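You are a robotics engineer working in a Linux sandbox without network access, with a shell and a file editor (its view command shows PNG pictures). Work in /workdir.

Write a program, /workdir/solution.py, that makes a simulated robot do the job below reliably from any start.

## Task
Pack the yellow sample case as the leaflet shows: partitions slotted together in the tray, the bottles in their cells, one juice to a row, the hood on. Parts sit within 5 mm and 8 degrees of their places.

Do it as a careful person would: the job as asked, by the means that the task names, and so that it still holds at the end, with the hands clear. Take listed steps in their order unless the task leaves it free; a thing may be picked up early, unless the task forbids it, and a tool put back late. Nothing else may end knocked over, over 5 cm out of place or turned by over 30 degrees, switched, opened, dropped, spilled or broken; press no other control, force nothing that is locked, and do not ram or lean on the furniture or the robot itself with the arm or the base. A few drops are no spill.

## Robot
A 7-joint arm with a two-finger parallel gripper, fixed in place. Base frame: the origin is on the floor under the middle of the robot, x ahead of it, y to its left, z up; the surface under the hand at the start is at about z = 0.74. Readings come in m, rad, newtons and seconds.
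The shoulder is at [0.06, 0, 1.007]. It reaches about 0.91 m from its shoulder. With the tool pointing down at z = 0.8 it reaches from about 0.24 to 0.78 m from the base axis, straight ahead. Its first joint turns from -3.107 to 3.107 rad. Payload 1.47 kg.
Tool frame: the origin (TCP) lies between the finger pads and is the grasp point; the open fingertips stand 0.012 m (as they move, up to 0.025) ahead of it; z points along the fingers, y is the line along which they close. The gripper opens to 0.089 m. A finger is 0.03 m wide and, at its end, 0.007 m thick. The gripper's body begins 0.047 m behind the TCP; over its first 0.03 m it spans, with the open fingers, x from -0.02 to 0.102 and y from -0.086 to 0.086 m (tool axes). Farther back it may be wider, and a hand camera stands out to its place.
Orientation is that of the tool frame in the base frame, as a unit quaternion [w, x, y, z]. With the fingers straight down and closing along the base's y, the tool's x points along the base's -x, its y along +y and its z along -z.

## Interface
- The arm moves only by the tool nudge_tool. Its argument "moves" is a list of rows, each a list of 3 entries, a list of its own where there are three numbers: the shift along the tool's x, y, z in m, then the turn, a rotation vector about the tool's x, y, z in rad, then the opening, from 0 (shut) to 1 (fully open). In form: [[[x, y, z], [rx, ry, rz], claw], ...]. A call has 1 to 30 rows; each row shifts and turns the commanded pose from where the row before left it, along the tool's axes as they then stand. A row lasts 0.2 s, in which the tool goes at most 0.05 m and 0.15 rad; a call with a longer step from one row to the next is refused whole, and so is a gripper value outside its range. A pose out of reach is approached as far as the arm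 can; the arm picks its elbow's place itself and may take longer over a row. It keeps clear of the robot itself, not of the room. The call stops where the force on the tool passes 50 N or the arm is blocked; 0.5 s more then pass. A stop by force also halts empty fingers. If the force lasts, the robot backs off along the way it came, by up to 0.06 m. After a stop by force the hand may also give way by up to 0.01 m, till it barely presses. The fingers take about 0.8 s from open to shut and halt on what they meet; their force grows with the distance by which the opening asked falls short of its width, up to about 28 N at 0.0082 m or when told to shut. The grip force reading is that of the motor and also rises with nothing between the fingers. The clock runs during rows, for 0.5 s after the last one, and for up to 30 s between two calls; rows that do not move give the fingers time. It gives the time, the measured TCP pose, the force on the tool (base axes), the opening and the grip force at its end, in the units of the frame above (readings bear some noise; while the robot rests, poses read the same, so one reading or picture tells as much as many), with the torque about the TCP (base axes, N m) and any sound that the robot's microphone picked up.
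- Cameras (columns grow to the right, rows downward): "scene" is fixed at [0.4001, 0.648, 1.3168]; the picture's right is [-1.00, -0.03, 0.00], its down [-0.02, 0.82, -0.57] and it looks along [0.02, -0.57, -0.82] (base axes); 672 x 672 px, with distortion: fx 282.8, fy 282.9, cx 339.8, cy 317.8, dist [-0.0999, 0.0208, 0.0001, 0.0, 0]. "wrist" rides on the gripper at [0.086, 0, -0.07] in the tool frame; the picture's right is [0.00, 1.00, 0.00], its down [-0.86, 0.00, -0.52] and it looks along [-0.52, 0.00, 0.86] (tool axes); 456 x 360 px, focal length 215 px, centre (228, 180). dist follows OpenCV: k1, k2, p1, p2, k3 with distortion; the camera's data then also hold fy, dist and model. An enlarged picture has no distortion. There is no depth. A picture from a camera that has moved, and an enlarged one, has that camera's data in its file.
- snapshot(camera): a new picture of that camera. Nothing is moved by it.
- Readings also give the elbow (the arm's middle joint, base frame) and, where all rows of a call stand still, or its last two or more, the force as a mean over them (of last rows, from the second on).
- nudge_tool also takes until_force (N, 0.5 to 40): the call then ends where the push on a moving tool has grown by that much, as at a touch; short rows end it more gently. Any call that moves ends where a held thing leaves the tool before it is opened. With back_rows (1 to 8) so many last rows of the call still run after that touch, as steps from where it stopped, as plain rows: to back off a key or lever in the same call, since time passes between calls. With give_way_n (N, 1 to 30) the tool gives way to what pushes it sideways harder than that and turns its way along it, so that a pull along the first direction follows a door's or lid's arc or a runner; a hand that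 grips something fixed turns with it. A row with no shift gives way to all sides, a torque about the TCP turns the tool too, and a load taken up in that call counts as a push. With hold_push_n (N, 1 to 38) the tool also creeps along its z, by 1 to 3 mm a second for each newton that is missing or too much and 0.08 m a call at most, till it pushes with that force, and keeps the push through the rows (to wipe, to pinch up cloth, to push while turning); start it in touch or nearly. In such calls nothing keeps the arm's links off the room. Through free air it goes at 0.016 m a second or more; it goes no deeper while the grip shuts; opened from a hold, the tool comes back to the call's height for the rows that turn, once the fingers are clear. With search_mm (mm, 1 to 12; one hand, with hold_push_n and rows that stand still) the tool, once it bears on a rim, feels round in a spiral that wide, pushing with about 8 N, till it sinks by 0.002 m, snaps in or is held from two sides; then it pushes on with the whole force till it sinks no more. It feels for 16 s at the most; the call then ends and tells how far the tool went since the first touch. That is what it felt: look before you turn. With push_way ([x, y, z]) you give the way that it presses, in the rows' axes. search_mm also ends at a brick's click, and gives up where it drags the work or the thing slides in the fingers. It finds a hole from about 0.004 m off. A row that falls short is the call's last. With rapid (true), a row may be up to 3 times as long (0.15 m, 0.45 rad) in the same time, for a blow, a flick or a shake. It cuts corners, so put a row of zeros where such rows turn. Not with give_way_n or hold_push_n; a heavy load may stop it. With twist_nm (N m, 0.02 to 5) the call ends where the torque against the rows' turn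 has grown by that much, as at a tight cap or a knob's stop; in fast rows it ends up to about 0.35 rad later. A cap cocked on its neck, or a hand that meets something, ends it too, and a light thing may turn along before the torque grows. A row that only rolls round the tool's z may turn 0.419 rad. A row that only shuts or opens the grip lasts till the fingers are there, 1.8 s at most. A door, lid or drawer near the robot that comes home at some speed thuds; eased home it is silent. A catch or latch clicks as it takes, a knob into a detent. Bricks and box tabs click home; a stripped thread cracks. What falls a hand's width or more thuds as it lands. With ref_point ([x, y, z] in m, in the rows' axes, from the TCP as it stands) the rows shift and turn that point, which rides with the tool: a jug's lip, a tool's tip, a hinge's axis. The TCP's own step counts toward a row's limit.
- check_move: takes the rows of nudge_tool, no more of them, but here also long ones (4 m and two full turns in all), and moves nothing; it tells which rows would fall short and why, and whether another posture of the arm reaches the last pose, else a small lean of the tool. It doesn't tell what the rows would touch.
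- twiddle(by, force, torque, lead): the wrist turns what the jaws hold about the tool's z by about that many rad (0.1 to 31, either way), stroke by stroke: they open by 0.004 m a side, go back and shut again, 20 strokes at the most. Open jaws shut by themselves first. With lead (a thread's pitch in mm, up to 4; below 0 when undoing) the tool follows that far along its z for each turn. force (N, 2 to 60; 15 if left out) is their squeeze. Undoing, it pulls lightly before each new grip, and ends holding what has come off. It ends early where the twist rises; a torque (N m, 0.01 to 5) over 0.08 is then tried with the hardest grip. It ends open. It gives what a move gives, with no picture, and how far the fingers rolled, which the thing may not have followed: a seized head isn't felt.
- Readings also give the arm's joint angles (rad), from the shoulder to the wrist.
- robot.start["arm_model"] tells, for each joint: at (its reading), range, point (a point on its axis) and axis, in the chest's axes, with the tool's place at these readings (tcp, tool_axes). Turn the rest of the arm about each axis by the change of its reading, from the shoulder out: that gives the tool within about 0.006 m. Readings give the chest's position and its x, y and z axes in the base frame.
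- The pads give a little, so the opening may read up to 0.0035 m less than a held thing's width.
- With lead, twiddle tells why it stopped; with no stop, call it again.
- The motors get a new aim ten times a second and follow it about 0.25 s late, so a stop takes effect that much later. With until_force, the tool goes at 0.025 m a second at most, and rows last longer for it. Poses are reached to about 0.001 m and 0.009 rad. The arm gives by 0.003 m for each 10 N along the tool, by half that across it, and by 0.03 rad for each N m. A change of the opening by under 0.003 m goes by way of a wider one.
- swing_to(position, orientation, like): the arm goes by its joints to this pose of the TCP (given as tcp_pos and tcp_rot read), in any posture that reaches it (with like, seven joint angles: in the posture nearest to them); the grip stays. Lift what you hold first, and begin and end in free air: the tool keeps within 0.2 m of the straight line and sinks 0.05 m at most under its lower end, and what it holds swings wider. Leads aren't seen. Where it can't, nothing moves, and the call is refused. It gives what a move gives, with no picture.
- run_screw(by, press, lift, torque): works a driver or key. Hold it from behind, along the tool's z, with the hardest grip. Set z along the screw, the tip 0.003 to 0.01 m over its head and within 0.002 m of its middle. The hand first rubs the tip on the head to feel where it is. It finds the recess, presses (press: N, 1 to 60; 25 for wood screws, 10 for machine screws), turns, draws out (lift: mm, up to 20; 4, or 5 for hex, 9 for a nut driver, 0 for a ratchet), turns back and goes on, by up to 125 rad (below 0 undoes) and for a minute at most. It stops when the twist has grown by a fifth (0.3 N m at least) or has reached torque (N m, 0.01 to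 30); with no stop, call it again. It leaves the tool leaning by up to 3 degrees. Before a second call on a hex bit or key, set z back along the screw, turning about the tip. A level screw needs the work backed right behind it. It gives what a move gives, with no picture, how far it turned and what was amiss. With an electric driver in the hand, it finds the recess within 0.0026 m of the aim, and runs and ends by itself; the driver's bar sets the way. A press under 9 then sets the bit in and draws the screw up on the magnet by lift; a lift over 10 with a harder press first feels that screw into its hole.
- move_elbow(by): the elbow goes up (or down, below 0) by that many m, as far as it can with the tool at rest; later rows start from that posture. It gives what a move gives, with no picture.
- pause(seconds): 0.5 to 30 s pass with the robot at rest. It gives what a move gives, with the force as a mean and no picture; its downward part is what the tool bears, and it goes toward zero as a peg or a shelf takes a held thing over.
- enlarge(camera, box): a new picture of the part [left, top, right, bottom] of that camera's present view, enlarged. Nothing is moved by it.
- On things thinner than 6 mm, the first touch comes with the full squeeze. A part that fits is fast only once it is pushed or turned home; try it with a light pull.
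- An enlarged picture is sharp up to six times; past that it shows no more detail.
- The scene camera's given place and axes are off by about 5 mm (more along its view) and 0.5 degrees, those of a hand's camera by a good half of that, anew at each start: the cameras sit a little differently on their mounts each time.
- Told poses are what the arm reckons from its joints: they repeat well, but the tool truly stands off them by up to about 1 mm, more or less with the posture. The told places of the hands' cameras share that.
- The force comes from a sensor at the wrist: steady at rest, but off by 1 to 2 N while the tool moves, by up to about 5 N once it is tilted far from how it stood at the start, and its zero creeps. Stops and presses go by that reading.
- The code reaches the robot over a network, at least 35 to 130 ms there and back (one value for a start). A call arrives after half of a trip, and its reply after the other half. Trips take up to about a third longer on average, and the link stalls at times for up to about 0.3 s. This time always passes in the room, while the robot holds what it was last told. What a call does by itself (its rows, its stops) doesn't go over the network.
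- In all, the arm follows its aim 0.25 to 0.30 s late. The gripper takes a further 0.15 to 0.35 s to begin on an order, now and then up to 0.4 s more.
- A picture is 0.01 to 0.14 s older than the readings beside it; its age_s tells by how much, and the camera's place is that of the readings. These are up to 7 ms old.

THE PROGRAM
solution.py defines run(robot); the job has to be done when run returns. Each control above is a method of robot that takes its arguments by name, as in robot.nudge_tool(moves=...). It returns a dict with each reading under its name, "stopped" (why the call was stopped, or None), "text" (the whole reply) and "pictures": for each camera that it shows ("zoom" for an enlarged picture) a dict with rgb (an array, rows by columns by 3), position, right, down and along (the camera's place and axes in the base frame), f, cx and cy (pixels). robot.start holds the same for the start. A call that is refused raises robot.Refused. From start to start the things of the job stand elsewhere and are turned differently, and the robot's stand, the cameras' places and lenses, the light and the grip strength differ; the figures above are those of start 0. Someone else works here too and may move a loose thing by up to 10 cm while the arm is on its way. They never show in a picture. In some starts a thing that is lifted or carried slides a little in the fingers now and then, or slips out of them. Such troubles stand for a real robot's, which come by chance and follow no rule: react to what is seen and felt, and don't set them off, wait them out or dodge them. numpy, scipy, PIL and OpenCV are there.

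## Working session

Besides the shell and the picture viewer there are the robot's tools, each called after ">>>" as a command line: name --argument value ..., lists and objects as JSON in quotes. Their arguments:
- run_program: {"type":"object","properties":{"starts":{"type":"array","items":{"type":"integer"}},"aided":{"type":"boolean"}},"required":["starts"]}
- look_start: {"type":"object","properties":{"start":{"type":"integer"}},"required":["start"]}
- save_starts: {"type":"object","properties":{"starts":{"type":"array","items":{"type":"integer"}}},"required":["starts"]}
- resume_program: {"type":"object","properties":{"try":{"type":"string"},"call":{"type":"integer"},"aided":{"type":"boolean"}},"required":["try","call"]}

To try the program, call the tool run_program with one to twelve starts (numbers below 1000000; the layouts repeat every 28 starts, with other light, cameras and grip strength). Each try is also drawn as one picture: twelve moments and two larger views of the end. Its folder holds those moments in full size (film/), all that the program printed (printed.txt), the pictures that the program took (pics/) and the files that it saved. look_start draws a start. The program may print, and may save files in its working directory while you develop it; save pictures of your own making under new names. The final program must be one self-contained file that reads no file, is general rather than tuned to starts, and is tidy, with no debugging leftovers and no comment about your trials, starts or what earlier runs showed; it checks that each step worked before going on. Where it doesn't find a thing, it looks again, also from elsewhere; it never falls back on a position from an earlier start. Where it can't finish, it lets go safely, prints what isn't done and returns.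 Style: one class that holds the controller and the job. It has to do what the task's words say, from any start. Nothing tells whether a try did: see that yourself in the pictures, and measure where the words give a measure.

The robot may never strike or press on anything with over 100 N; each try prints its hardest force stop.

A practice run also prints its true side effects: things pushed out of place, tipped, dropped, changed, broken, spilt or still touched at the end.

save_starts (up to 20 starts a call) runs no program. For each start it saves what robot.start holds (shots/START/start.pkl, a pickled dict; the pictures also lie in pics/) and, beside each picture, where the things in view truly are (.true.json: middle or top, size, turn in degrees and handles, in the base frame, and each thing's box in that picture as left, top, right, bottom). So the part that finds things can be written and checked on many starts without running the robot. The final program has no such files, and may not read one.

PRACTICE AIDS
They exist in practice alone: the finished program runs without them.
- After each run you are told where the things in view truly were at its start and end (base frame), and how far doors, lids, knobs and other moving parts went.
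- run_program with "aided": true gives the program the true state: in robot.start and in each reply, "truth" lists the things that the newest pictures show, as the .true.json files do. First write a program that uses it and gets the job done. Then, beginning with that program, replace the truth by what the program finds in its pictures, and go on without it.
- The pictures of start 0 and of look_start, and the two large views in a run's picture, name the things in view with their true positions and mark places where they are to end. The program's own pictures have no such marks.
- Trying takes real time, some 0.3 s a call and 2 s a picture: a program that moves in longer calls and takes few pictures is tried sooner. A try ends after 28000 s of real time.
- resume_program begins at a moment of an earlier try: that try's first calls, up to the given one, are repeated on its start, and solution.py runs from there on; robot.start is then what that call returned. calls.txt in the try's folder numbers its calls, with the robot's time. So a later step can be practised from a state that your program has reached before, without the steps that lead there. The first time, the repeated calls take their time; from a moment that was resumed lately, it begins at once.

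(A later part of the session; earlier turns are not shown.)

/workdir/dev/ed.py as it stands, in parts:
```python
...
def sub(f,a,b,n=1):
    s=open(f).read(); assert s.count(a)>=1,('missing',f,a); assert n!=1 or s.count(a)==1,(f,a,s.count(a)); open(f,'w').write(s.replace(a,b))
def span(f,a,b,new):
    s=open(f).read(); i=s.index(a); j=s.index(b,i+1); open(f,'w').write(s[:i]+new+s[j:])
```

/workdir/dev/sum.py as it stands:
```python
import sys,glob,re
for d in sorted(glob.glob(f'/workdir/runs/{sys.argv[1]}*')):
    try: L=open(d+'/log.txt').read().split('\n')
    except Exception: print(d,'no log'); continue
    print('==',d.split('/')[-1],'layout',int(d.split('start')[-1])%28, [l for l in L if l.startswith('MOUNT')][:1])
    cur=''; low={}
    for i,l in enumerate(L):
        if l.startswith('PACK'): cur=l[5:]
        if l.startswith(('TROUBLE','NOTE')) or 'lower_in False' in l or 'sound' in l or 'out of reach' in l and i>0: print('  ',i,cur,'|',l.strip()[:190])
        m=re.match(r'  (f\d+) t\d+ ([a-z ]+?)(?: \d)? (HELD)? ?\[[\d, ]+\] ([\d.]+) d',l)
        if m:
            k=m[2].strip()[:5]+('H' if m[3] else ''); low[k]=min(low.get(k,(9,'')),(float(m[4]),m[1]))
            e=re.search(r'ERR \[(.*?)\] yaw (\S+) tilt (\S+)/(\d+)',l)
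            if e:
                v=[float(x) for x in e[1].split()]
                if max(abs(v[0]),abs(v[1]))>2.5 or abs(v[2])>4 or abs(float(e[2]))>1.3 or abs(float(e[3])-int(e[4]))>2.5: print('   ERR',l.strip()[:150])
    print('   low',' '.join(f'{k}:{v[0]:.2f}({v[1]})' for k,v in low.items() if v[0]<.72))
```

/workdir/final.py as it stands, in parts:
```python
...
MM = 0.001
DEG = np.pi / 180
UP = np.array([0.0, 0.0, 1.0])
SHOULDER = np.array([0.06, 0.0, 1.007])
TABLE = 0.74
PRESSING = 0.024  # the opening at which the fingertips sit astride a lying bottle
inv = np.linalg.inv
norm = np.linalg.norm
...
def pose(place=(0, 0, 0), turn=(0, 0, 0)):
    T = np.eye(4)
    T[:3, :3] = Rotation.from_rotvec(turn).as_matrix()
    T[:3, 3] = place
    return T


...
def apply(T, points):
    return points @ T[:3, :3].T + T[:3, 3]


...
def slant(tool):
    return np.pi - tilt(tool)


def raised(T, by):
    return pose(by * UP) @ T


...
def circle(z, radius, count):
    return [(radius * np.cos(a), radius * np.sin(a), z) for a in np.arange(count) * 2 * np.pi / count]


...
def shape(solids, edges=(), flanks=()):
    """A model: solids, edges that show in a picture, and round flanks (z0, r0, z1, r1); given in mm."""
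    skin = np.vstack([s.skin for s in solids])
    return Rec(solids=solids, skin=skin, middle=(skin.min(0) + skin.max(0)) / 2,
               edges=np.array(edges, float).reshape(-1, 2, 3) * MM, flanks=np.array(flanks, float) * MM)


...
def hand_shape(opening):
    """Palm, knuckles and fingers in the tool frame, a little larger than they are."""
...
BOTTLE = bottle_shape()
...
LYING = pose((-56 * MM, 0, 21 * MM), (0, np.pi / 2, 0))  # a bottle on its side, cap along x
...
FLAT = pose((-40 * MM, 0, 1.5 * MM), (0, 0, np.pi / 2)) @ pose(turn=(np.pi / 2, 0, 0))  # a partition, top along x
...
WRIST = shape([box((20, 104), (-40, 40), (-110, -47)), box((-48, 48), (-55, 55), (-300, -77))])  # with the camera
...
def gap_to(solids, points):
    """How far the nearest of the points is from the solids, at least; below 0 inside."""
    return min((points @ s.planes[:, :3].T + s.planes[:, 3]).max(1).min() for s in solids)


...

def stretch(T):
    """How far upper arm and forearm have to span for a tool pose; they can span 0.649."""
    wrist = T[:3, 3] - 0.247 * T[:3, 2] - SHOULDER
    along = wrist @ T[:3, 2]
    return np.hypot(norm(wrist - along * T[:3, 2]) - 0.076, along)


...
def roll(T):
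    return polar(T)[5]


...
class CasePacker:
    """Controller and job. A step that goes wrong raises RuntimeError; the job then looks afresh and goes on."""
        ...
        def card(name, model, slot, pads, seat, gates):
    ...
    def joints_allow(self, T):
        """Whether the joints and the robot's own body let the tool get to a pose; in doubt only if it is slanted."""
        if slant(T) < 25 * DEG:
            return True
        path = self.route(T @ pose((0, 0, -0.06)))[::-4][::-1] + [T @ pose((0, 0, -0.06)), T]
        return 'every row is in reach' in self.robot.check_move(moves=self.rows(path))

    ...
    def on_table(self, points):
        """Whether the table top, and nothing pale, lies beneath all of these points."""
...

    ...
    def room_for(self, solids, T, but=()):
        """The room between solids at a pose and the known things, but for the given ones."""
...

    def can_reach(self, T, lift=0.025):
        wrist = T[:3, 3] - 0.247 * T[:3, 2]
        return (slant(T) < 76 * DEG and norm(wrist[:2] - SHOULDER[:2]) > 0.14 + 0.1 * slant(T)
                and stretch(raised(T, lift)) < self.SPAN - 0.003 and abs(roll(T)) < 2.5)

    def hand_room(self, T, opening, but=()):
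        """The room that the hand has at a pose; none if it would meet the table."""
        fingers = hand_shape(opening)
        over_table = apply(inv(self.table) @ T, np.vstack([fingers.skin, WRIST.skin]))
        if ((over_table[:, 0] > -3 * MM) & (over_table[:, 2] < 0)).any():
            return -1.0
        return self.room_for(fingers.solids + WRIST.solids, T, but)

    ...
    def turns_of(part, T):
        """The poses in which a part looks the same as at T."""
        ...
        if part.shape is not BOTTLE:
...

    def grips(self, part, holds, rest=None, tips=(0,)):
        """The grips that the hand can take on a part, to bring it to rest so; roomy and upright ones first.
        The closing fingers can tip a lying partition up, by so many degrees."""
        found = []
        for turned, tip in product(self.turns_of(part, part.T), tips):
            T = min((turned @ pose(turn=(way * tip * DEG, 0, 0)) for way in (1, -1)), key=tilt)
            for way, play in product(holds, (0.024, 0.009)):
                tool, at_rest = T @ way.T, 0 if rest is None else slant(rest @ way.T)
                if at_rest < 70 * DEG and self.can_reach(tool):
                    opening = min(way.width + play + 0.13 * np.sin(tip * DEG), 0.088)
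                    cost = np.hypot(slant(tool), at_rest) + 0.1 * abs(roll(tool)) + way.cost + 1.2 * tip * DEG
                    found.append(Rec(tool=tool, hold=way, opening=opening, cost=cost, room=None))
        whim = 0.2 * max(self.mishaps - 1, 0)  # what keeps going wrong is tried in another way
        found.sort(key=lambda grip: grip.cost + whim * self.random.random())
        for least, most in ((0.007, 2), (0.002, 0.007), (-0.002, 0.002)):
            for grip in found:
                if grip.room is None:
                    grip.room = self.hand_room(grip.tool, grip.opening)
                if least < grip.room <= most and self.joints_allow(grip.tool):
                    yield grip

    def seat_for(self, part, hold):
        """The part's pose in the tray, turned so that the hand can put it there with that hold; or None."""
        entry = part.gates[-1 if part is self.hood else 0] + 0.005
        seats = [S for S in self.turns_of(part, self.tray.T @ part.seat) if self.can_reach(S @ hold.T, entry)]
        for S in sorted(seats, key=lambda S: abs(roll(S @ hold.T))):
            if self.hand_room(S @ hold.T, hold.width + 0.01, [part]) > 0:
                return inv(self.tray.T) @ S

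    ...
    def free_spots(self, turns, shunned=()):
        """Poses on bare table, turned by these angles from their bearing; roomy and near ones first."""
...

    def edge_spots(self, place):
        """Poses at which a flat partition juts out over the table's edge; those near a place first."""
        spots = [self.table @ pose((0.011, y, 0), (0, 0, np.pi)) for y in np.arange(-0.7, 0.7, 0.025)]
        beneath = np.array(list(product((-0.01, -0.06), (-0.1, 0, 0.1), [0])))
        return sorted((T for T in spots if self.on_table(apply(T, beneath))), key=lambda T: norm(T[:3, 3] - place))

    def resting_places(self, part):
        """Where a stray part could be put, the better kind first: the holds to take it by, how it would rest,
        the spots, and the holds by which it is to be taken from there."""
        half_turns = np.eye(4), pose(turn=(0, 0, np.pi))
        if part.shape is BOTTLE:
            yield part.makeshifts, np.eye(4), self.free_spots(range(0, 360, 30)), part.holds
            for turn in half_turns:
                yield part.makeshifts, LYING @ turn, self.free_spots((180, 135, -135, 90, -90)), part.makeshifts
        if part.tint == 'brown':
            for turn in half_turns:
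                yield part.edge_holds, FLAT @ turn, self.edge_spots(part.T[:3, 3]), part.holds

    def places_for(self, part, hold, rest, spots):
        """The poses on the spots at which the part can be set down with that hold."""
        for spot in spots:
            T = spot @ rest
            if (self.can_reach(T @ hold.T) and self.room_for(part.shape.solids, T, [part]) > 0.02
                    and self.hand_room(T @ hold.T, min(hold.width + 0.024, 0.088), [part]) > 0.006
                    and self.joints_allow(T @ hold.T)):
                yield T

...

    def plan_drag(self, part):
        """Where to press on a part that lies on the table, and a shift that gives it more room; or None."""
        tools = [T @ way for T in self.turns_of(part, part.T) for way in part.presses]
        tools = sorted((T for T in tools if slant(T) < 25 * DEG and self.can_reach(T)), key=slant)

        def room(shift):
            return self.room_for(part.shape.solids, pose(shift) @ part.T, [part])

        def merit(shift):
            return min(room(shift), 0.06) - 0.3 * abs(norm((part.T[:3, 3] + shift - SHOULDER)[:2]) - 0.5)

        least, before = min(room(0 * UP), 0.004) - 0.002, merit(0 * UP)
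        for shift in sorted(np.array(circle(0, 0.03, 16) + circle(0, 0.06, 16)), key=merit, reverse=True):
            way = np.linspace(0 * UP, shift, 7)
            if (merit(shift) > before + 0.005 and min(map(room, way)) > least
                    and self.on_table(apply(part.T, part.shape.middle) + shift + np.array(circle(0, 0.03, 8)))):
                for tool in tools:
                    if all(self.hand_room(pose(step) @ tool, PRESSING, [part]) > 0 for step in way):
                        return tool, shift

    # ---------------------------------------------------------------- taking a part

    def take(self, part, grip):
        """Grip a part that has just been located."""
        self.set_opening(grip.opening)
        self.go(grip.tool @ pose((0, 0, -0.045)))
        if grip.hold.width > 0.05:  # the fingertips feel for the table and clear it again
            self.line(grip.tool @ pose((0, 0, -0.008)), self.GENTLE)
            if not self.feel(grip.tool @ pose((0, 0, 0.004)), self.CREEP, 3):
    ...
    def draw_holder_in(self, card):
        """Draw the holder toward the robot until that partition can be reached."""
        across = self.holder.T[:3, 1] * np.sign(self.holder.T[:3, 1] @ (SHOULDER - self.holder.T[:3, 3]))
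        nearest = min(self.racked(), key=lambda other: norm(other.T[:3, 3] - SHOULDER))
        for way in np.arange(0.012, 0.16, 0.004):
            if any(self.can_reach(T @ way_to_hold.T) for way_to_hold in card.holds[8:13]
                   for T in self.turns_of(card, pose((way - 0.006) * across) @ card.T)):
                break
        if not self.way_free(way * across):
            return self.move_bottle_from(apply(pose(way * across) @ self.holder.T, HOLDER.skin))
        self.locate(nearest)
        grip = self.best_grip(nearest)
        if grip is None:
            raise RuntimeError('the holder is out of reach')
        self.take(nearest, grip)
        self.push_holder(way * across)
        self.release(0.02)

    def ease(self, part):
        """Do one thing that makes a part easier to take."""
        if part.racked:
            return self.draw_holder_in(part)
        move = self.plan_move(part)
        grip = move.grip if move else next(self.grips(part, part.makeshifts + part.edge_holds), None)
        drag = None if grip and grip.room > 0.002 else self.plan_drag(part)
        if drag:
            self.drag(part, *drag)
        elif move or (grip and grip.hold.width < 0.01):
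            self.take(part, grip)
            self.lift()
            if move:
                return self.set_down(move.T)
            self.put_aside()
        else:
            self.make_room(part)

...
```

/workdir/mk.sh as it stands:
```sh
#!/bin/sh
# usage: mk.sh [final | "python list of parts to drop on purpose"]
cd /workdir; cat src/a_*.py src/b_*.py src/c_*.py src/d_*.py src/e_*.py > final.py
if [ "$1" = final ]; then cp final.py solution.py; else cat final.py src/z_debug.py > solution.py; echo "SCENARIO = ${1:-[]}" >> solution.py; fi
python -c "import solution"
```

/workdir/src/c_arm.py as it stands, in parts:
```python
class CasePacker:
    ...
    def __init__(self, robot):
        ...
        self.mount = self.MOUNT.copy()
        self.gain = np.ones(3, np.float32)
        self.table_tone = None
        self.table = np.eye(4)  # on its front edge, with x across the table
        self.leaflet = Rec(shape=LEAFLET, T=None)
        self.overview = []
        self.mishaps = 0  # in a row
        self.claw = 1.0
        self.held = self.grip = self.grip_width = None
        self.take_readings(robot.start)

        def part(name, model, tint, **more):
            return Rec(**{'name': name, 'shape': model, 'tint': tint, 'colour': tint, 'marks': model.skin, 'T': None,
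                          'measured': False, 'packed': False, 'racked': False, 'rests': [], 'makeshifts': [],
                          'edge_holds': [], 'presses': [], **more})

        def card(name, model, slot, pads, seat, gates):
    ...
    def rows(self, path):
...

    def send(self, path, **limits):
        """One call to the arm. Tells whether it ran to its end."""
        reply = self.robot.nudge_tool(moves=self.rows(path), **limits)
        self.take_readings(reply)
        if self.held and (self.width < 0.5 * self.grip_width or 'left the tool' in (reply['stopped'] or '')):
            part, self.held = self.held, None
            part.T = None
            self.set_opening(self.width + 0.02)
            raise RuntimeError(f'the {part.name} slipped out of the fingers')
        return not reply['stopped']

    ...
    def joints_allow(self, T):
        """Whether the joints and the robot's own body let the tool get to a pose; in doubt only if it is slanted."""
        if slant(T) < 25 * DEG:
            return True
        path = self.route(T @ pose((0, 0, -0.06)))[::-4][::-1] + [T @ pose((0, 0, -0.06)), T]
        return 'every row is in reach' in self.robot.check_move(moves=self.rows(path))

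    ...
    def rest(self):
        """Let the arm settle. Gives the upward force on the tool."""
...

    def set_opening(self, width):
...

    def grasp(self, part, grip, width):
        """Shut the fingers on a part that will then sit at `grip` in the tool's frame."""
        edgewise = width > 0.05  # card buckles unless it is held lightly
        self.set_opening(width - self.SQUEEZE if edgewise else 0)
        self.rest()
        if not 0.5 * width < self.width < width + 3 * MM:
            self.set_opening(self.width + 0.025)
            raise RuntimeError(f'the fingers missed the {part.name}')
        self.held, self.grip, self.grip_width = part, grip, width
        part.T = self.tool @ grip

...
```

```bash
cd /workdir && cp -r src old/src_v2b && PYTHONPATH=dev python - <<'EOF'
from ed import *
sub(C, "return 'every row is in reach' in self.robot.check_move(moves=self.rows(path))",
       "return 'every row is in reach' in self.robot.check_move(moves=self.rows(path))['text']")
sub(C, "self.held = self.grip = self.grip_width = None", "self.held = self.grip = self.grip_width = self.empty_width = None")
sub(C, "if self.held and (self.width < 0.5 * self.grip_width or", "if self.held and (self.width < self.empty_width or")
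span(C, "        edgewise = width > 0.05", "        self.held, self.grip, self.grip_width = part, grip, width", '''        edgewise = width > 0.05  # card buckles unless it is held lightly
        self.set_opening(width - self.SQUEEZE if edgewise else 0)
        self.rest()
        self.empty_width = width - 0.6 * self.SQUEEZE if edgewise else 0.45 * width
        if not self.empty_width + 0.4 * MM < self.width < width + 3 * MM:
            self.set_opening(self.width + 0.025)
            raise RuntimeError(f'the fingers missed the {part.name}')
''')
EOF
cat dev/ed.py; sed -n 195,212p src/c_arm.py
```

```text
A,B,C,D,J,Z=['/workdir/src/'+n for n in ('a_geometry.py','b_helpers.py','c_arm.py','d_eyes.py','e_job.py','z_debug.py')]
def sub(f,a,b,n=1):
    s=open(f).read(); assert s.count(a)>=1,('missing',f,a); assert n!=1 or s.count(a)==1,(f,a,s.count(a)); open(f,'w').write(s.replace(a,b))
def span(f,a,b,new):
    s=open(f).read(); i=s.index(a); j=s.index(b,i+1); open(f,'w').write(s[:i]+new+s[j:])
    def grasp(self, part, grip, width):
        """Shut the fingers on a part that will then sit at `grip` in the tool's frame."""
        edgewise = width > 0.05  # card buckles unless it is held lightly
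        self.set_opening(width - self.SQUEEZE if edgewise else 0)
        self.rest()
        self.empty_width = width - 0.6 * self.SQUEEZE if edgewise else 0.45 * width
        if not self.empty_width + 0.4 * MM < self.width < width + 3 * MM:
            self.set_opening(self.width + 0.025)
            raise RuntimeError(f'the fingers missed the {part.name}')
        self.held, self.grip, self.grip_width = part, grip, width
        part.T = self.tool @ grip

    def release(self, play=0.010):
        self.held = None
        self.set_opening(self.width + play)
```

```bash
cd /workdir && PYTHONPATH=dev python - <<'EOF'
from ed import *
# wrist helper
sub(B, '''def stretch(T):
    """How far upper arm and forearm have to span for a tool pose; they can span 0.649."""
    wrist = T[:3, 3] - 0.247 * T[:3, 2] - SHOULDER
''', '''def wrist_of(T):
    """Where the wrist is for a tool pose, from the shoulder."""
    return T[:3, 3] - 0.247 * T[:3, 2] - SHOULDER


def stretch(T):
    """How far upper arm and forearm have to span for a tool pose; they can span 0.649."""
    wrist = wrist_of(T)
''')
span(J, "    def can_reach(self, T, lift=0.025):", "    def hand_room(", '''    def can_reach(self, T, lift=0.025):
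        return (slant(T) < 76 * DEG and norm(wrist_of(T)[:2]) > 0.14 + 0.1 * slant(T)
                and stretch(raised(T, lift)) < self.SPAN - 0.003 and abs(roll(T)) < 2.5)

''')
span(J, "    def grips(self, part, holds", "    def seat_for(", '''    def grip_room(self, part, grip):
        """The room between the open hand and other things; none if it would meet the part itself."""
        skin = apply(inv(grip.tool) @ part.T, part.shape.skin)
        if gap_to(hand_shape(grip.opening).solids + WRIST.solids, skin) < -MM:
            return -1.0
        return self.hand_room(grip.tool, grip.opening, [part])

    def grips(self, part, holds, rest=None, tips=(0,)):
        """The grips that the hand can take on a part, to bring it to rest so; roomy and easy ones first.
        The closing fingers can tip a lying partition up, by so many degrees."""
        found = []
        for turned, tip in product(self.turns_of(part, part.T), tips):
            T = min((turned @ pose(turn=(way * tip * DEG, 0, 0)) for way in (1, -1)), key=tilt)
            for way, (play, tight) in product(holds, ((0.024, 0), (0.009, 0.3))):
                tool, at_rest = T @ way.T, 0 if rest is None else slant(rest @ way.T)
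                if at_rest < 70 * DEG and self.can_reach(tool):
                    opening = min(way.width + play + 0.13 * np.sin(tip * DEG), 0.088)
                    awkward = 0.1 * abs(roll(tool)) + 3 * slant(tool) * max(0.42 - norm(wrist_of(tool)[:2]), 0)
                    cost = np.hypot(slant(tool), at_rest) + awkward + way.cost + tight + 1.2 * tip * DEG
                    found.append(Rec(tool=tool, hold=way, opening=opening, cost=cost, room=None))
        whim = 0.2 * max(self.mishaps - 1, 0)  # what keeps going wrong is tried in another way
        found.sort(key=lambda grip: grip.cost + whim * self.random.random())
        for least, most in ((0.007, 2), (0.002, 0.007), (-0.002, 0.002)):
            for grip in found:
                if grip.room is None:
                    grip.room = self.grip_room(part, grip)
                if least < grip.room <= most and self.joints_allow(grip.tool):
                    yield grip

''')
span(J, "    def edge_spots(self, place):", "    def places_for(", '''    def edge_spots(self, place):
        """Poses at which a flat partition juts out over the table's edge; at an easy distance and near a place first."""
        spots = [self.table @ pose((0.011, y, 0), (0, 0, np.pi)) for y in np.arange(-0.7, 0.7, 0.025)]
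        beneath = np.array(list(product((-0.01, -0.06), (-0.1, 0, 0.1), [0])))
        return sorted((T for T in spots if self.on_table(apply(T, beneath))),
                      key=lambda T: abs(norm((T[:3, 3] - SHOULDER)[:2]) - 0.57) + 0.15 * norm(T[:3, 3] - place))

    def edge_holds(self, part):
        """The holds by the edges of a partition; they need the table under all of it."""
        return part.edge_holds if self.on_table(apply(part.T, part.shape.skin)) else []

    def resting_places(self, part):
        """Where a stray part could be put, the better kind first: the holds to take it by, how it would rest,
        the spots, and the holds by which it is to be taken from there."""
        half_turns = np.eye(4), pose(turn=(0, 0, np.pi))
        if part.shape is BOTTLE:
            yield part.makeshifts, np.eye(4), self.free_spots(range(0, 360, 30)), part.holds
            for turn in half_turns:
                yield part.makeshifts, LYING @ turn, self.free_spots((180, 135, -135, 90, -90)), part.makeshifts
        if part.tint == 'brown':
            for turn in half_turns:
                yield self.edge_holds(part), FLAT @ turn, self.edge_spots(part.T[:3, 3]), part.holds

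''')
span(J, "    def plan_drag(self, part):", "    # ---------------------------------------------------------------- taking a part", '''    def plan_drag(self, part):
        """Where to press on a part that lies on the table, and a shift that gives it more room; or None."""
        skin = apply(part.T, part.shape.skin)
        if skin[:, 2].max() > TABLE + np.ptp(part.shape.skin[:, 1]) + 0.006 and self.mishaps < 2:
            return None  # it would take along what it lies on
        tools = [T @ way for T in self.turns_of(part, part.T) for way in part.presses]
        tools = sorted((T for T in tools if slant(T) < 25 * DEG and self.can_reach(T) and self.on_table(T[None, :3, 3])),
                       key=slant)

        def room(shift):
            return self.room_for(part.shape.solids, pose(shift) @ part.T, [part])

        def merit(shift):
            inside = apply(inv(self.table), skin + shift)[:, 0].min()
            reach = norm((skin.mean(0) + shift - SHOULDER)[:2])
            return min(room(shift), 0.06) + min(inside, 0.02) - 0.3 * abs(reach - 0.5)

        least, before = min(room(0 * UP), 0.004) - 0.002, merit(0 * UP)
        for shift in sorted(np.array(circle(0, 0.03, 16) + circle(0, 0.06, 16)), key=merit, reverse=True):
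            way = np.linspace(0 * UP, shift, 7)
            if (merit(shift) > before + 0.005 and min(map(room, way)) > least
                    and self.on_table(skin.mean(0) + shift + np.array(circle(0, 0.03, 8)))):
                for tool in tools:
                    if all(self.hand_room(pose(step) @ tool, PRESSING, [part]) > 0 for step in way):
                        return tool, shift

''')
sub(J, "part.makeshifts + part.edge_holds), None)", "part.makeshifts + self.edge_holds(part)), None)")
sub(J, '''            if any(self.can_reach(T @ way_to_hold.T) for way_to_hold in card.holds[8:13]
                   for T in self.turns_of(card, pose((way - 0.006) * across) @ card.T)):''',
'''            poses = self.turns_of(card, pose((way - 0.006) * across) @ card.T)
            if any(self.can_reach(T @ way_to_hold.T) for T, way_to_hold in product(poses, plain_holds)):''')
sub(J, '''        for way in np.arange(0.012, 0.16, 0.004):
''', '''        plain_holds = [way for way in card.holds if way.cost == 0 and slant(way.T) < 9 * DEG]
        for way in np.arange(0.012, 0.16, 0.004):
''')
EOF
./mk.sh && python - <<'EOF'
import sys; sys.path.insert(0,'/workdir')
from final import *
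c=CasePacker(Rec(start=dict(tcp_rot=[1,0,0,0],tcp_pos=[0,0,0],grip_width=0,ft_force=[0,0,0])))
print([round(slant(w.T)/DEG) for w in c.cards[0].holds[8:13]], [round(slant(w.T)/DEG) for w in c.cards[0].holds if w.cost==0 and slant(w.T)<9*DEG])
EOF
```

```text
[0, 2, 4, 6, 8] [8, 6, 4, 2, 0, 2, 4, 6, 8]
```

>>> run_program --starts '[281,282,293,305,295,300,307]' --aided true

```text
start 281: the program ran to its end; ended at 589 s after 476 calls; force stops 0; side effects: none; picture: runs/033_start281/film.png
truly, at the start (base frame, m): shelf tray middle [0.353, 0.504, 0.765], turned -52.0 degrees; long partition middle [0.173, 0.758, 0.786], turned -43.0 degrees; short partition middle [0.108, 0.687, 0.786], turned -43.0 degrees; short partition middle [0.14, 0.722, 0.786], turned -43.0 degrees; orange juice bottle middle [0.475, 0.371, 0.796], turned 122.0 degrees; orange juice bottle middle [0.201, 0.486, 0.796], turned 94.0 degrees; orange juice bottle middle [0.106, 0.553, 0.796], turned -49.0 degrees; apple juice bottle middle [0.325, 0.377, 0.796], turned 63.0 degrees; apple juice bottle middle [0.181, 0.569, 0.796], turned 26.0 degrees; apple juice bottle middle [0.309, 0.671, 0.796], turned -132.0 degrees; case hood middle [0.598, 0.271, 0.805], turned -4.0 degrees; partition holder middle [0.139, 0.721, 0.752], turned -43.0 degrees
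truly, at the end (base frame, m): case hood middle [0.352, 0.505, 0.824], turned 127.0 degrees; leaflet middle [0.525, 0.7, 0.873], turned -45.0 degrees; partition holder middle [0.139, 0.722, 0.752], turned -42.0 degrees
the orange bottle 3 slipped out of the fingers; looking again
The case is packed.

start 282: the program ran to its end; ended at 734 s after 565 calls; force stops 0; side effects: none; picture: runs/033_start282/film.png
truly, at the start (base frame, m): shelf tray middle [0.291, 0.499, 0.765], turned -42.0 degrees; long partition middle [0.129, 0.791, 0.786], turned -34.0 degrees; short partition middle [0.076, 0.711, 0.786], turned -34.0 degrees; short partition middle [0.102, 0.751, 0.786], turned -34.0 degrees; orange juice bottle middle [0.227, 0.621, 0.796], turned 168.0 degrees; orange juice bottle middle [0.247, 0.372, 0.796], turned 20.0 degrees; orange juice bottle middle [0.104, 0.603, 0.796], turned -86.0 degrees; apple juice bottle middle [0.375, 0.178, 0.796], turned 14.0 degrees; apple juice bottle middle [0.432, 0.454, 0.796], turned -95.0 degrees; apple juice bottle middle [0.373, 0.289, 0.796], turned 126.0 degrees; case hood middle [0.583, 0.286, 0.805], turned 121.0 degrees; partition holder middle [0.102, 0.75, 0.752], turned -34.0 degrees
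truly, at the end (base frame, m): case hood middle [0.29, 0.499, 0.824], turned -42.0 degrees; leaflet middle [0.522, 0.685, 0.873], turned -51.0 degrees; partition holder middle [0.103, 0.75, 0.752], turned -34.0 degrees
the apple bottle 3 slipped out of the fingers; looking again
the hood slipped out of the fingers; looking again
the hood slipped out of the fingers; looking again
The case is packed.

start 293: the program ran to its end; ended at 572 s after 456 calls; force stops 0; side effects: none; picture: runs/033_start293/film.png
truly, at the start (base frame, m): shelf tray middle [0.372, 0.543, 0.765], turned -35.0 degrees; long partition middle [0.242, 0.765, 0.786], turned -23.0 degrees; short partition middle [0.205, 0.677, 0.786], turned -23.0 degrees; short partition middle [0.224, 0.721, 0.786], turned -23.0 degrees; orange juice bottle middle [0.359, 0.342, 0.796], turned 24.0 degrees; orange juice bottle middle [0.282, 0.479, 0.796], turned -167.0 degrees; orange juice bottle middle [0.079, 0.655, 0.796], turned -109.0 degrees; apple juice bottle middle [0.522, 0.32, 0.796], turned 126.0 degrees; apple juice bottle middle [0.584, 0.468, 0.796], turned -138.0 degrees; apple juice bottle middle [0.495, 0.592, 0.796], turned 43.0 degrees; case hood middle [0.692, 0.207, 0.805], turned -98.0 degrees
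truly, at the end (base frame, m): shelf tray middle [0.372, 0.544, 0.765], turned -34.0 degrees; case hood middle [0.372, 0.546, 0.824], turned -34.0 degrees; partition holder middle [0.222, 0.72, 0.752], turned -22.0 degrees; leaflet middle [0.683, 0.621, 0.873], turned -48.0 degrees
The case is packed.

start 305: the program ran to its end; ended at 644 s after 470 calls; force stops 0; side effects: none; picture: runs/033_start305/film.png
truly, at the start (base frame, m): shelf tray middle [0.485, 0.177, 0.765], turned 146.0 degrees; long partition middle [0.626, 0.535, 0.786], turned -81.0 degrees; short partition middle [0.531, 0.52, 0.786], turned -81.0 degrees; short partition middle [0.579, 0.528, 0.786], turned -81.0 degrees; orange juice bottle middle [0.456, 0.541, 0.796], turned 177.0 degrees; orange juice bottle middle [0.619, 0.351, 0.796], turned -92.0 degrees; orange juice bottle middle [0.451, 0.349, 0.796], turned 120.0 degrees; apple juice bottle middle [0.659, 0.1, 0.796], turned 163.0 degrees; apple juice bottle middle [0.517, 0.035, 0.796], turned -103.0 degrees; apple juice bottle middle [0.39, 0.002, 0.796], turned -42.0 degrees; case hood middle [0.546, -0.1, 0.805], turned -99.0 degrees
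truly, at the end (base frame, m): shelf tray middle [0.487, 0.177, 0.765], turned 146.0 degrees; case hood middle [0.488, 0.177, 0.824], turned -34.0 degrees; leaflet middle [0.842, 0.243, 0.873], turned -88.0 degrees; partition holder middle [0.577, 0.526, 0.752], turned -82.0 degrees
The case is packed.

start 295: the program ran to its end; ended at 583 s after 419 calls; force stops 0; side effects: none; picture: runs/033_start295/film.png
truly, at the start (base frame, m): shelf tray middle [0.348, 0.612, 0.765], turned 151.0 degrees; long partition middle [0.105, 0.696, 0.786], turned -62.0 degrees; short partition middle [0.02, 0.65, 0.786], turned -62.0 degrees; short partition middle [0.063, 0.673, 0.786], turned -62.0 degrees; orange juice bottle middle [0.261, 0.487, 0.796], turned 145.0 degrees; orange juice bottle middle [0.247, 0.774, 0.796], turned 147.0 degrees; orange juice bottle middle [0.18, 0.58, 0.796], turned -172.0 degrees; apple juice bottle middle [0.356, 0.367, 0.796], turned -130.0 degrees; apple juice bottle middle [0.312, 0.441, 0.796], turned -70.0 degrees; apple juice bottle middle [0.162, 0.486, 0.796], turned -162.0 degrees; case hood middle [0.549, 0.347, 0.805], turned -131.0 degrees; partition holder middle [0.061, 0.672, 0.752], turned -62.0 degrees
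truly, at the end (base frame, m): shelf tray middle [0.349, 0.613, 0.765], turned 151.0 degrees; case hood middle [0.35, 0.615, 0.824], turned -29.0 degrees; leaflet middle [0.556, 0.702, 0.873], turned -53.0 degrees; partition holder middle [0.061, 0.672, 0.752], turned -61.0 degrees
The case is packed.

start 300: the program ran to its end; ended at 532 s after 418 calls; force stops 0; side effects: none; picture: runs/033_start300/film.png
truly, at the start (base frame, m): shelf tray middle [0.253, 0.65, 0.765], turned -52.0 degrees; long partition middle [0.121, 0.641, 0.786], turned -35.0 degrees; short partition middle [0.067, 0.562, 0.786], turned -35.0 degrees; short partition middle [0.094, 0.601, 0.786], turned -35.0 degrees; orange juice bottle middle [0.024, 0.484, 0.796], turned 99.0 degrees; orange juice bottle middle [0.324, 0.347, 0.796], turned -110.0 degrees; orange juice bottle middle [0.285, 0.454, 0.796], turned -36.0 degrees; apple juice bottle middle [0.139, 0.423, 0.796], turned 6.0 degrees; apple juice bottle middle [0.35, 0.25, 0.796], turned 147.0 degrees; apple juice bottle middle [0.443, 0.409, 0.796], turned 117.0 degrees; case hood middle [0.66, 0.225, 0.805], turned 133.0 degrees; leaflet middle [0.536, 0.654, 0.873], turned -54.0 degrees
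truly, at the end (base frame, m): case hood middle [0.253, 0.651, 0.824], turned -52.0 degrees; partition holder middle [0.093, 0.599, 0.752], turned -34.0 degrees; leaflet middle [0.536, 0.654, 0.873], turned -54.0 degrees
The case is packed.

start 307: the program ran to its end; ended at 539 s after 420 calls; force stops 0; side effects: none; picture: runs/033_start307/film.png
truly, at the start (base frame, m): shelf tray middle [0.318, 0.623, 0.765], turned -67.0 degrees; long partition middle [0.097, 0.711, 0.786], turned -51.0 degrees; short partition middle [0.022, 0.651, 0.786], turned -51.0 degrees; short partition middle [0.06, 0.681, 0.786], turned -51.0 degrees; orange juice bottle middle [0.1, 0.527, 0.796], turned -132.0 degrees; orange juice bottle middle [0.168, 0.498, 0.796], turned -142.0 degrees; orange juice bottle middle [0.222, 0.46, 0.796], turned 56.0 degrees; apple juice bottle middle [0.381, 0.461, 0.796], turned -128.0 degrees; apple juice bottle middle [0.356, 0.251, 0.796], turned -64.0 degrees; apple juice bottle middle [0.465, 0.187, 0.796], turned 38.0 degrees; case hood middle [0.521, 0.404, 0.805], turned -149.0 degrees; partition holder middle [0.058, 0.68, 0.752], turned -51.0 degrees
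truly, at the end (base frame, m): case hood middle [0.317, 0.623, 0.824], turned -68.0 degrees; leaflet middle [0.425, 0.825, 0.873], turned -43.0 degrees; partition holder middle [0.058, 0.68, 0.752], turned -51.0 degrees
The case is packed.
```

```bash
cd /workdir && export OMP_NUM_THREADS=1 && python dev/sum.py 033 | cut -c1-170 | head -90
```

```text
== 033_start281 layout 1 ['MOUNT [ 0.7 -1.8  6.6] [4.9 2.4 2.1]']
   14 long partition t46 | NOTE ease e1 long partition t56
   83 orange bottle 3 t311 | TROUBLE t326 the orange bottle 3 slipped out of the fingers ['fetch', 'lift', 'line', 'follow', 'send']
   low long :0.67(f85) hood:0.70(f94)
== 033_start282 layout 2 ['MOUNT [ 0.1  1.4 -0.7] [ 1.1 -6.1 -5.4]']
   14 long partition t48 | NOTE ease e1 long partition t62
   115 apple bottle 3 t457 | TROUBLE t472 the apple bottle 3 slipped out of the fingers ['fetch', 'lift', 'line', 'follow', 'send']
   142 hood t544 | TROUBLE t579 the hood slipped out of the fingers ['fetch', 'lift', 'rise', 'line', 'follow', 'send']
   159 hood t604 | TROUBLE t640 the hood slipped out of the fingers ['fetch', 'lift', 'rise', 'line', 'follow', 'send']
   low tray:0.71(f118) short:0.69(f109) long :0.69(f107) hood:0.67(f105)
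== 033_start293 layout 13 ['MOUNT [-0.3  3.8  1.6] [-0.1  2.   0.5]']
   14 long partition t50 | NOTE ease e1 long partition t60
   30 long partition t50 | lower_in False left 41.6 [0.3 0.  0. ]
   low short:0.68(f87) long :0.69(f86)
== 033_start295 layout 15 ['MOUNT [ 0.8 -1.5  7.6] [4.4 5.5 3. ]']
   low tray:0.60(f73) holde:0.62(f6) short:0.67(f78) appleH:0.69(f69)
== 033_start300 layout 20 ['MOUNT [ 1.9 -0.3 -4.2] [-0.7  1.5  0.4]']
   ERR f10 t77 long partition HELD [12, 13, 14, 15] 0.86 d [1.4 0.  3.5] [0.2 0.2 0.1] ERR [0.8 0.  6.5] yaw -0.1 tilt 0.3/0
   ERR f21 t124 short partition 1 HELD [27, 28, 29, 30] 0.87 d [-0.5  0.  -4.3] [-0.1 -0.4  0. ] ERR [-1.3  0.9 -4.7] yaw -0.4 tilt 0.5/0
   low 
== 033_start305 layout 25 ['MOUNT [0.3 2.4 0.3] [ 5.  -0.8 -0.5]']
   14 long partition t53 | NOTE ease e1 long partition t63
   17 long partition t53 | NOTE set_down orange bottle 1 [ 456.8 -325.8  740. ] tilt 0 slant 0
   23 long partition t53 | NOTE ease e2 long partition t115
   low 
== 033_start307 layout 27 ['MOUNT [ 0.6  1.2 -5.4] [ 2.5 -2.5 -2.6]']
   low 
```

View /workdir/runs/033_start282/film.png

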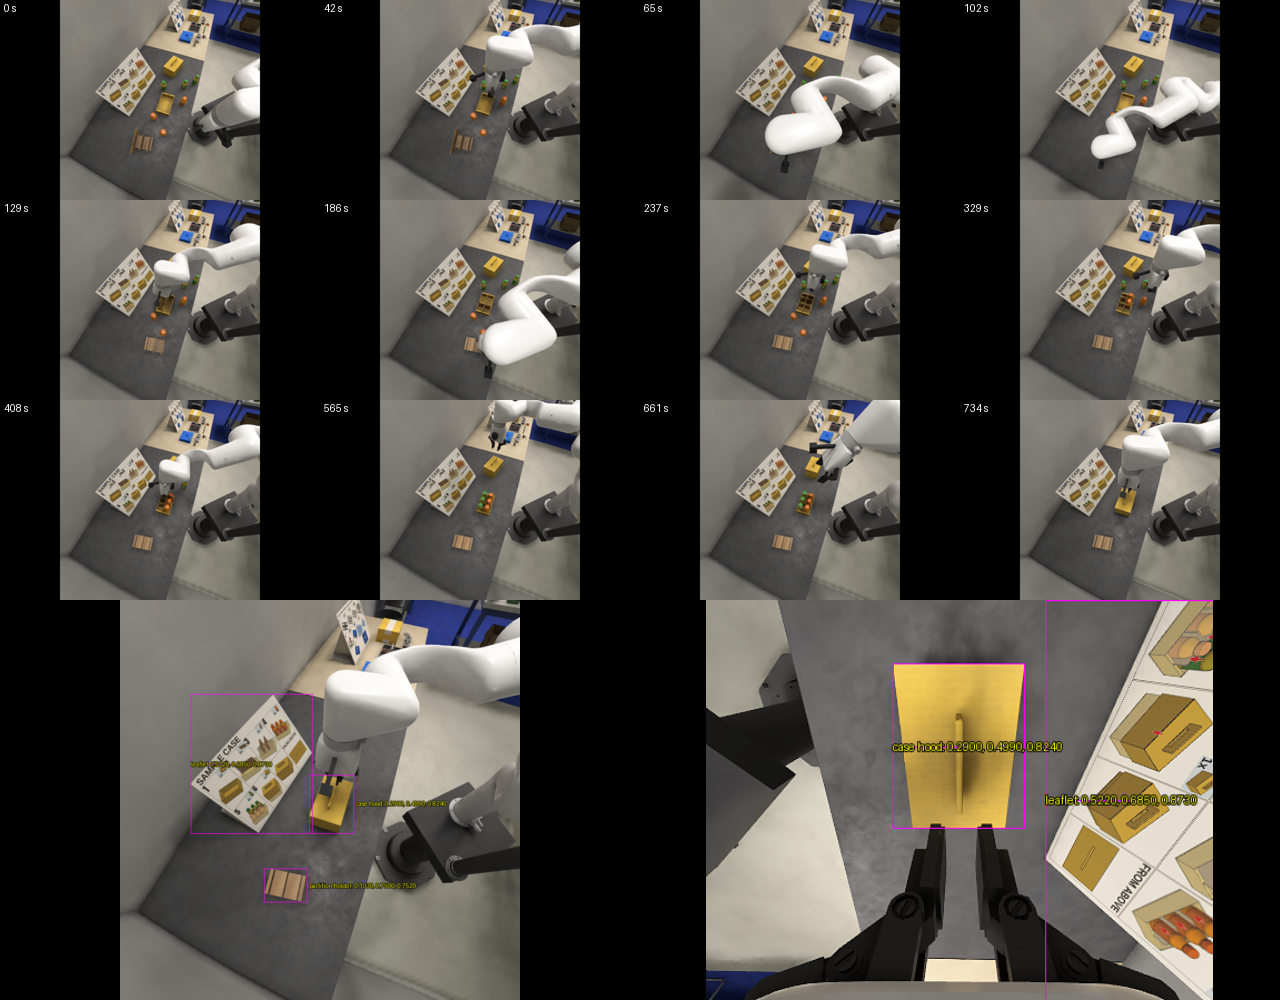

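```bash
cd /workdir && sed -n 24,36p runs/033_start293/log.txt | cut -c1-190; echo; sed -n 136,175p runs/033_start282/log.txt | cut -c1-190 | grep -v "bottle\|partition"; echo; sed -n 12,30p runs/033_start300/log.txt | cut -c1-170
```

```text
  f17 t91 long partition  [14, 15] 0.76 d [ 0.4  0.7 -0.2] [ 5.  -0.   0.1] ERR [ 0.5  0.1 -0.4] yaw 0.6 tilt 5.0/5
   grasp long partition slant 5 roll 1.39 stretch 0.609 w 2.7 F 25.2 z 821.4 [-0.2 -0.4 -0.3] q [-0.3  1.   0.6  1.1 -0.6  1.1 -1.1]
  f18 t108 long partition HELD [16, 17, 18, 19] 0.88 d [-0.7  0.2  0.3] [-0.2  0.3  0.2] ERR [-0.4  0.1  0. ] yaw -0.1 tilt 0.4/1
  f19 t108 tray  [16, 17, 18, 19] 0.98 d [ 0.3 -0.1 -0. ] [0. 0. 0.] ERR [ 0.9  0.1 -0. ] yaw 0.7 tilt 0.0/0
  f20 t111 long partition HELD [20, 21, 22, 23] 0.85 d [0. 0. 0.] [ 0.  0. -0.] ERR [-1.   0.4 -0.3] yaw -0.1 tilt 0.4/1
  f21 t111 tray  [20, 21, 22, 23] 0.94 d [-0.3  0.3 -0. ] [ 0.   0.  -0.1] ERR [ 0.5  0.3 -0. ] yaw 0.6 tilt 0.0/0
   t119 ['stopped in row 2: the force on the tool changed by'] [367.7 546.5 860.4] [0.3 0.  0. ]
  lower_in False left 41.6 [0.3 0.  0. ]
  f22 t123 long partition HELD [24, 25, 26, 27] 0.87 d [-0. -0. -0.] [-0.  0.  0.] ERR [-0.2  0.2 -0.3] yaw 0.4 tilt 0.4/1
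  f23 t123 tray  [24, 25, 26, 27] 0.95 d [-0.   0.1 -0. ] [0.  0.  0.2] ERR [ 0.5  0.5 -0. ] yaw -0.1 tilt 0.0/0
   t133 ['stopped in row 6: the force on the tool changed by'] [368.1 545.7 818.9] [ 0.3 -0.1 -0.1]
  lower_in True left 0.1 [ 0.3 -0.1 -0.1]
  f24 t138 tray  [28] 0.88 d [ 0.4 -0.1 -0. ] [ 0.   0.  -0.2] ERR [ 0.1 -0.2 -0. ] yaw 0.6 tilt 0.0/0

  f94 t567 hood  [80] 0.70 d [-2.   4.3  0. ] [ 0.   0.  -0.9] ERR [ 0.8 -0.3  0.5] yaw 0.1 tilt 0.0/0
   grasp hood slant 0 roll -1.53 stretch 0.531 w 6.0 F 27.1 z 868.8 [ 0.4 -0.1  0. ] q [ 0.3  0.5 -0.3  1.6  0.2  1.   1.4]
TROUBLE t579 the hood slipped out of the fingers ['fetch', 'lift', 'rise', 'line', 'follow', 'send']
SURVEY e3 [81, 82, 83, 84, 85, 86] y88 y41 b82 table 349 45.3
   tray [290, 499, 765] t0 h138; holde [102, 753, 752] t0 h-37; hood [545, 272, 806] t0 h-50
PACK hood t604
  f95 t618 tray  [87, 88] 0.80 d [0.2 0.2 0. ] [0. 0. 0.] ERR [0.3 0.9 0. ] yaw 0.4 tilt 0.0/0
  f105 t627 hood  [89] 0.67 d [ 6.  -3.7  0. ] [0.  0.  0.5] ERR [-0.4 -0.9  0.5] yaw 0.1 tilt 0.0/0
   grasp hood slant 0 roll -1.37 stretch 0.489 w 6.0 F 27.4 z 869.1 [ 0.4 -0.1 -0.1] q [-0.   0.4  0.   1.8 -0.   0.9  1.4]
   t639 ['stopped in row 10: the held thing left the tool; t'] [ 546.   264.8 1008. ] [0.1 0.  0. ]
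TROUBLE t640 the hood slipped out of the fingers ['fetch', 'lift', 'rise', 'line', 'follow', 'send']
SURVEY e4 [90, 91, 92, 93, 94, 95] y77 y34 b84 table 349 45.4
   tray [290, 499, 765] t0 h138; holde [102, 753, 752] t0 h-37; hood [574, 288, 806] t0 h-47
PACK hood t665
  f106 t679 tray  [96, 97] 0.82 d [ 0.1 -0.2  0. ] [0.  0.  0.1] ERR [0.4 0.7 0. ] yaw 0.5 tilt 0.0/0
  f116 t689 hood  [98] 0.75 d [ 0.8 -2.6  0. ] [0.  0.  0.3] ERR [-0.3 -0.8  0.5] yaw -0.3 tilt 0.0/0
   grasp hood slant 2 roll -1.32 stretch 0.520 w 6.0 F 27.3 z 870.4 [0.3 0.1 2.6] q [ 0.   0.5 -0.   1.7 -0.   1.   1.3]

  f7 t61 short partition 1  [10, 11] 0.91 d [ 0.3 -0.5 -0.3] [-2.3 -0.  -0.1] ERR [ 0.7  0.3 -0.3] yaw 0.6 tilt 2.3/2
  f8 t61 short partition 2  [10, 11] 0.88 d [ 0.3 -0.4 -0.4] [-2.2  0.  -0.1] ERR [ 0.9 -0.3 -0.4] yaw 0.5 tilt 2.2/2
  f9 t61 long partition  [10, 11] 0.83 d [ 0.4 -0.2 -0.3] [-2.   0.1 -0.1] ERR [ 1.1  0.1 -0.3] yaw 0.6 tilt 2.0/2
   grasp long partition slant 0 roll 1.06 stretch 0.573 w 2.9 F 22.1 z 821.1 [0.  0.2 0. ] q [-0.4  0.8  0.6  1.4 -0.5  1.1 -0.8]
  f10 t77 long partition HELD [12, 13, 14, 15] 0.86 d [1.4 0.  3.5] [0.2 0.2 0.1] ERR [0.8 0.  6.5] yaw -0.1 tilt 0.3/0
  f11 t77 tray  [12, 13, 14, 15] 0.98 d [ 0.1 -0.   0. ] [0.  0.  0.1] ERR [0.2 0.1 0. ] yaw 0.2 tilt 0.0/0
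  f12 t80 long partition HELD [16, 17, 18, 19] 0.85 d [ 0.   0.2 -7.1] [-0.  -1.  -0.1] ERR [-0.1  0.4 -0. ] yaw 0.3 tilt 1.2/1
  f13 t80 tray  [16, 17, 18, 19] 0.97 d [-0.1  0.4  0. ] [ 0.   0.  -0.1] ERR [0.1 0.5 0. ] yaw 0.1 tilt 0.0/0
  lower_in True left -0.1 [ 0.  -0.5  2.3]
  f14 t95 tray  [20] 0.95 d [ 0.2 -0.5  0. ] [0.  0.  0.4] ERR [-0.3 -0.7  0. ] yaw 0.5 tilt 0.0/0
  f15 t95 long partition  [20] 0.83 d [-0.7 -0.4 -0.3] [-0.9  0.6  0.2] ERR [-0.6 -0.5 -0.3] yaw 0.7 tilt 1.0/1
PACK short partition 1 t95
  f16 t103 holder  [21, 22] 0.95 d [ 0.2 -0.6  0. ] [0.  0.  0.1] ERR [ 0.8 -0.1  0. ] yaw -0.3 tilt 0.0/0
  f17 t103 short partition 2  [21, 22] 0.86 d [0.1 0.  0.1] [-2.4  0.  -0. ] ERR [0.5 0.5 0.1] yaw -0.3 tilt 2.4/2
  f18 t103 short partition 1  [21, 22] 0.92 d [-0.1 -0.   0.2] [-2.2  0.1  0.1] ERR [0.4 0.1 0.2] yaw -0.2 tilt 2.3/2
   grasp short partition 1 slant 0 roll 1.07 stretch 0.517 w 2.9 F 22.6 z 822.0 [ 0.3 -0.1  0. ] q [-0.5  0.7  0.6  1.7 -0.5  1.  -0.8]
  f19 t121 short partition 1 HELD [23, 24, 25, 26] 0.92 d [-0.1  0.4 -0.3] [ 0.  -0.3 -0.1] ERR [-0.7  0.9 -0.2] yaw -0.5 tilt 0.6/1
  f20 t121 tray  [23, 24, 25, 26] 0.95 d [0.3 1.1 0. ] [ 0.  0. -0.] ERR [0.  0.4 0. ] yaw 0.5 tilt 0.0/0
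  f21 t124 short partition 1 HELD [27, 28, 29, 30] 0.87 d [-0.5  0.  -4.3] [-0.1 -0.4  0. ] ERR [-1.3  0.9 -4.7] yaw -0.4 tilt 0.5/0
```

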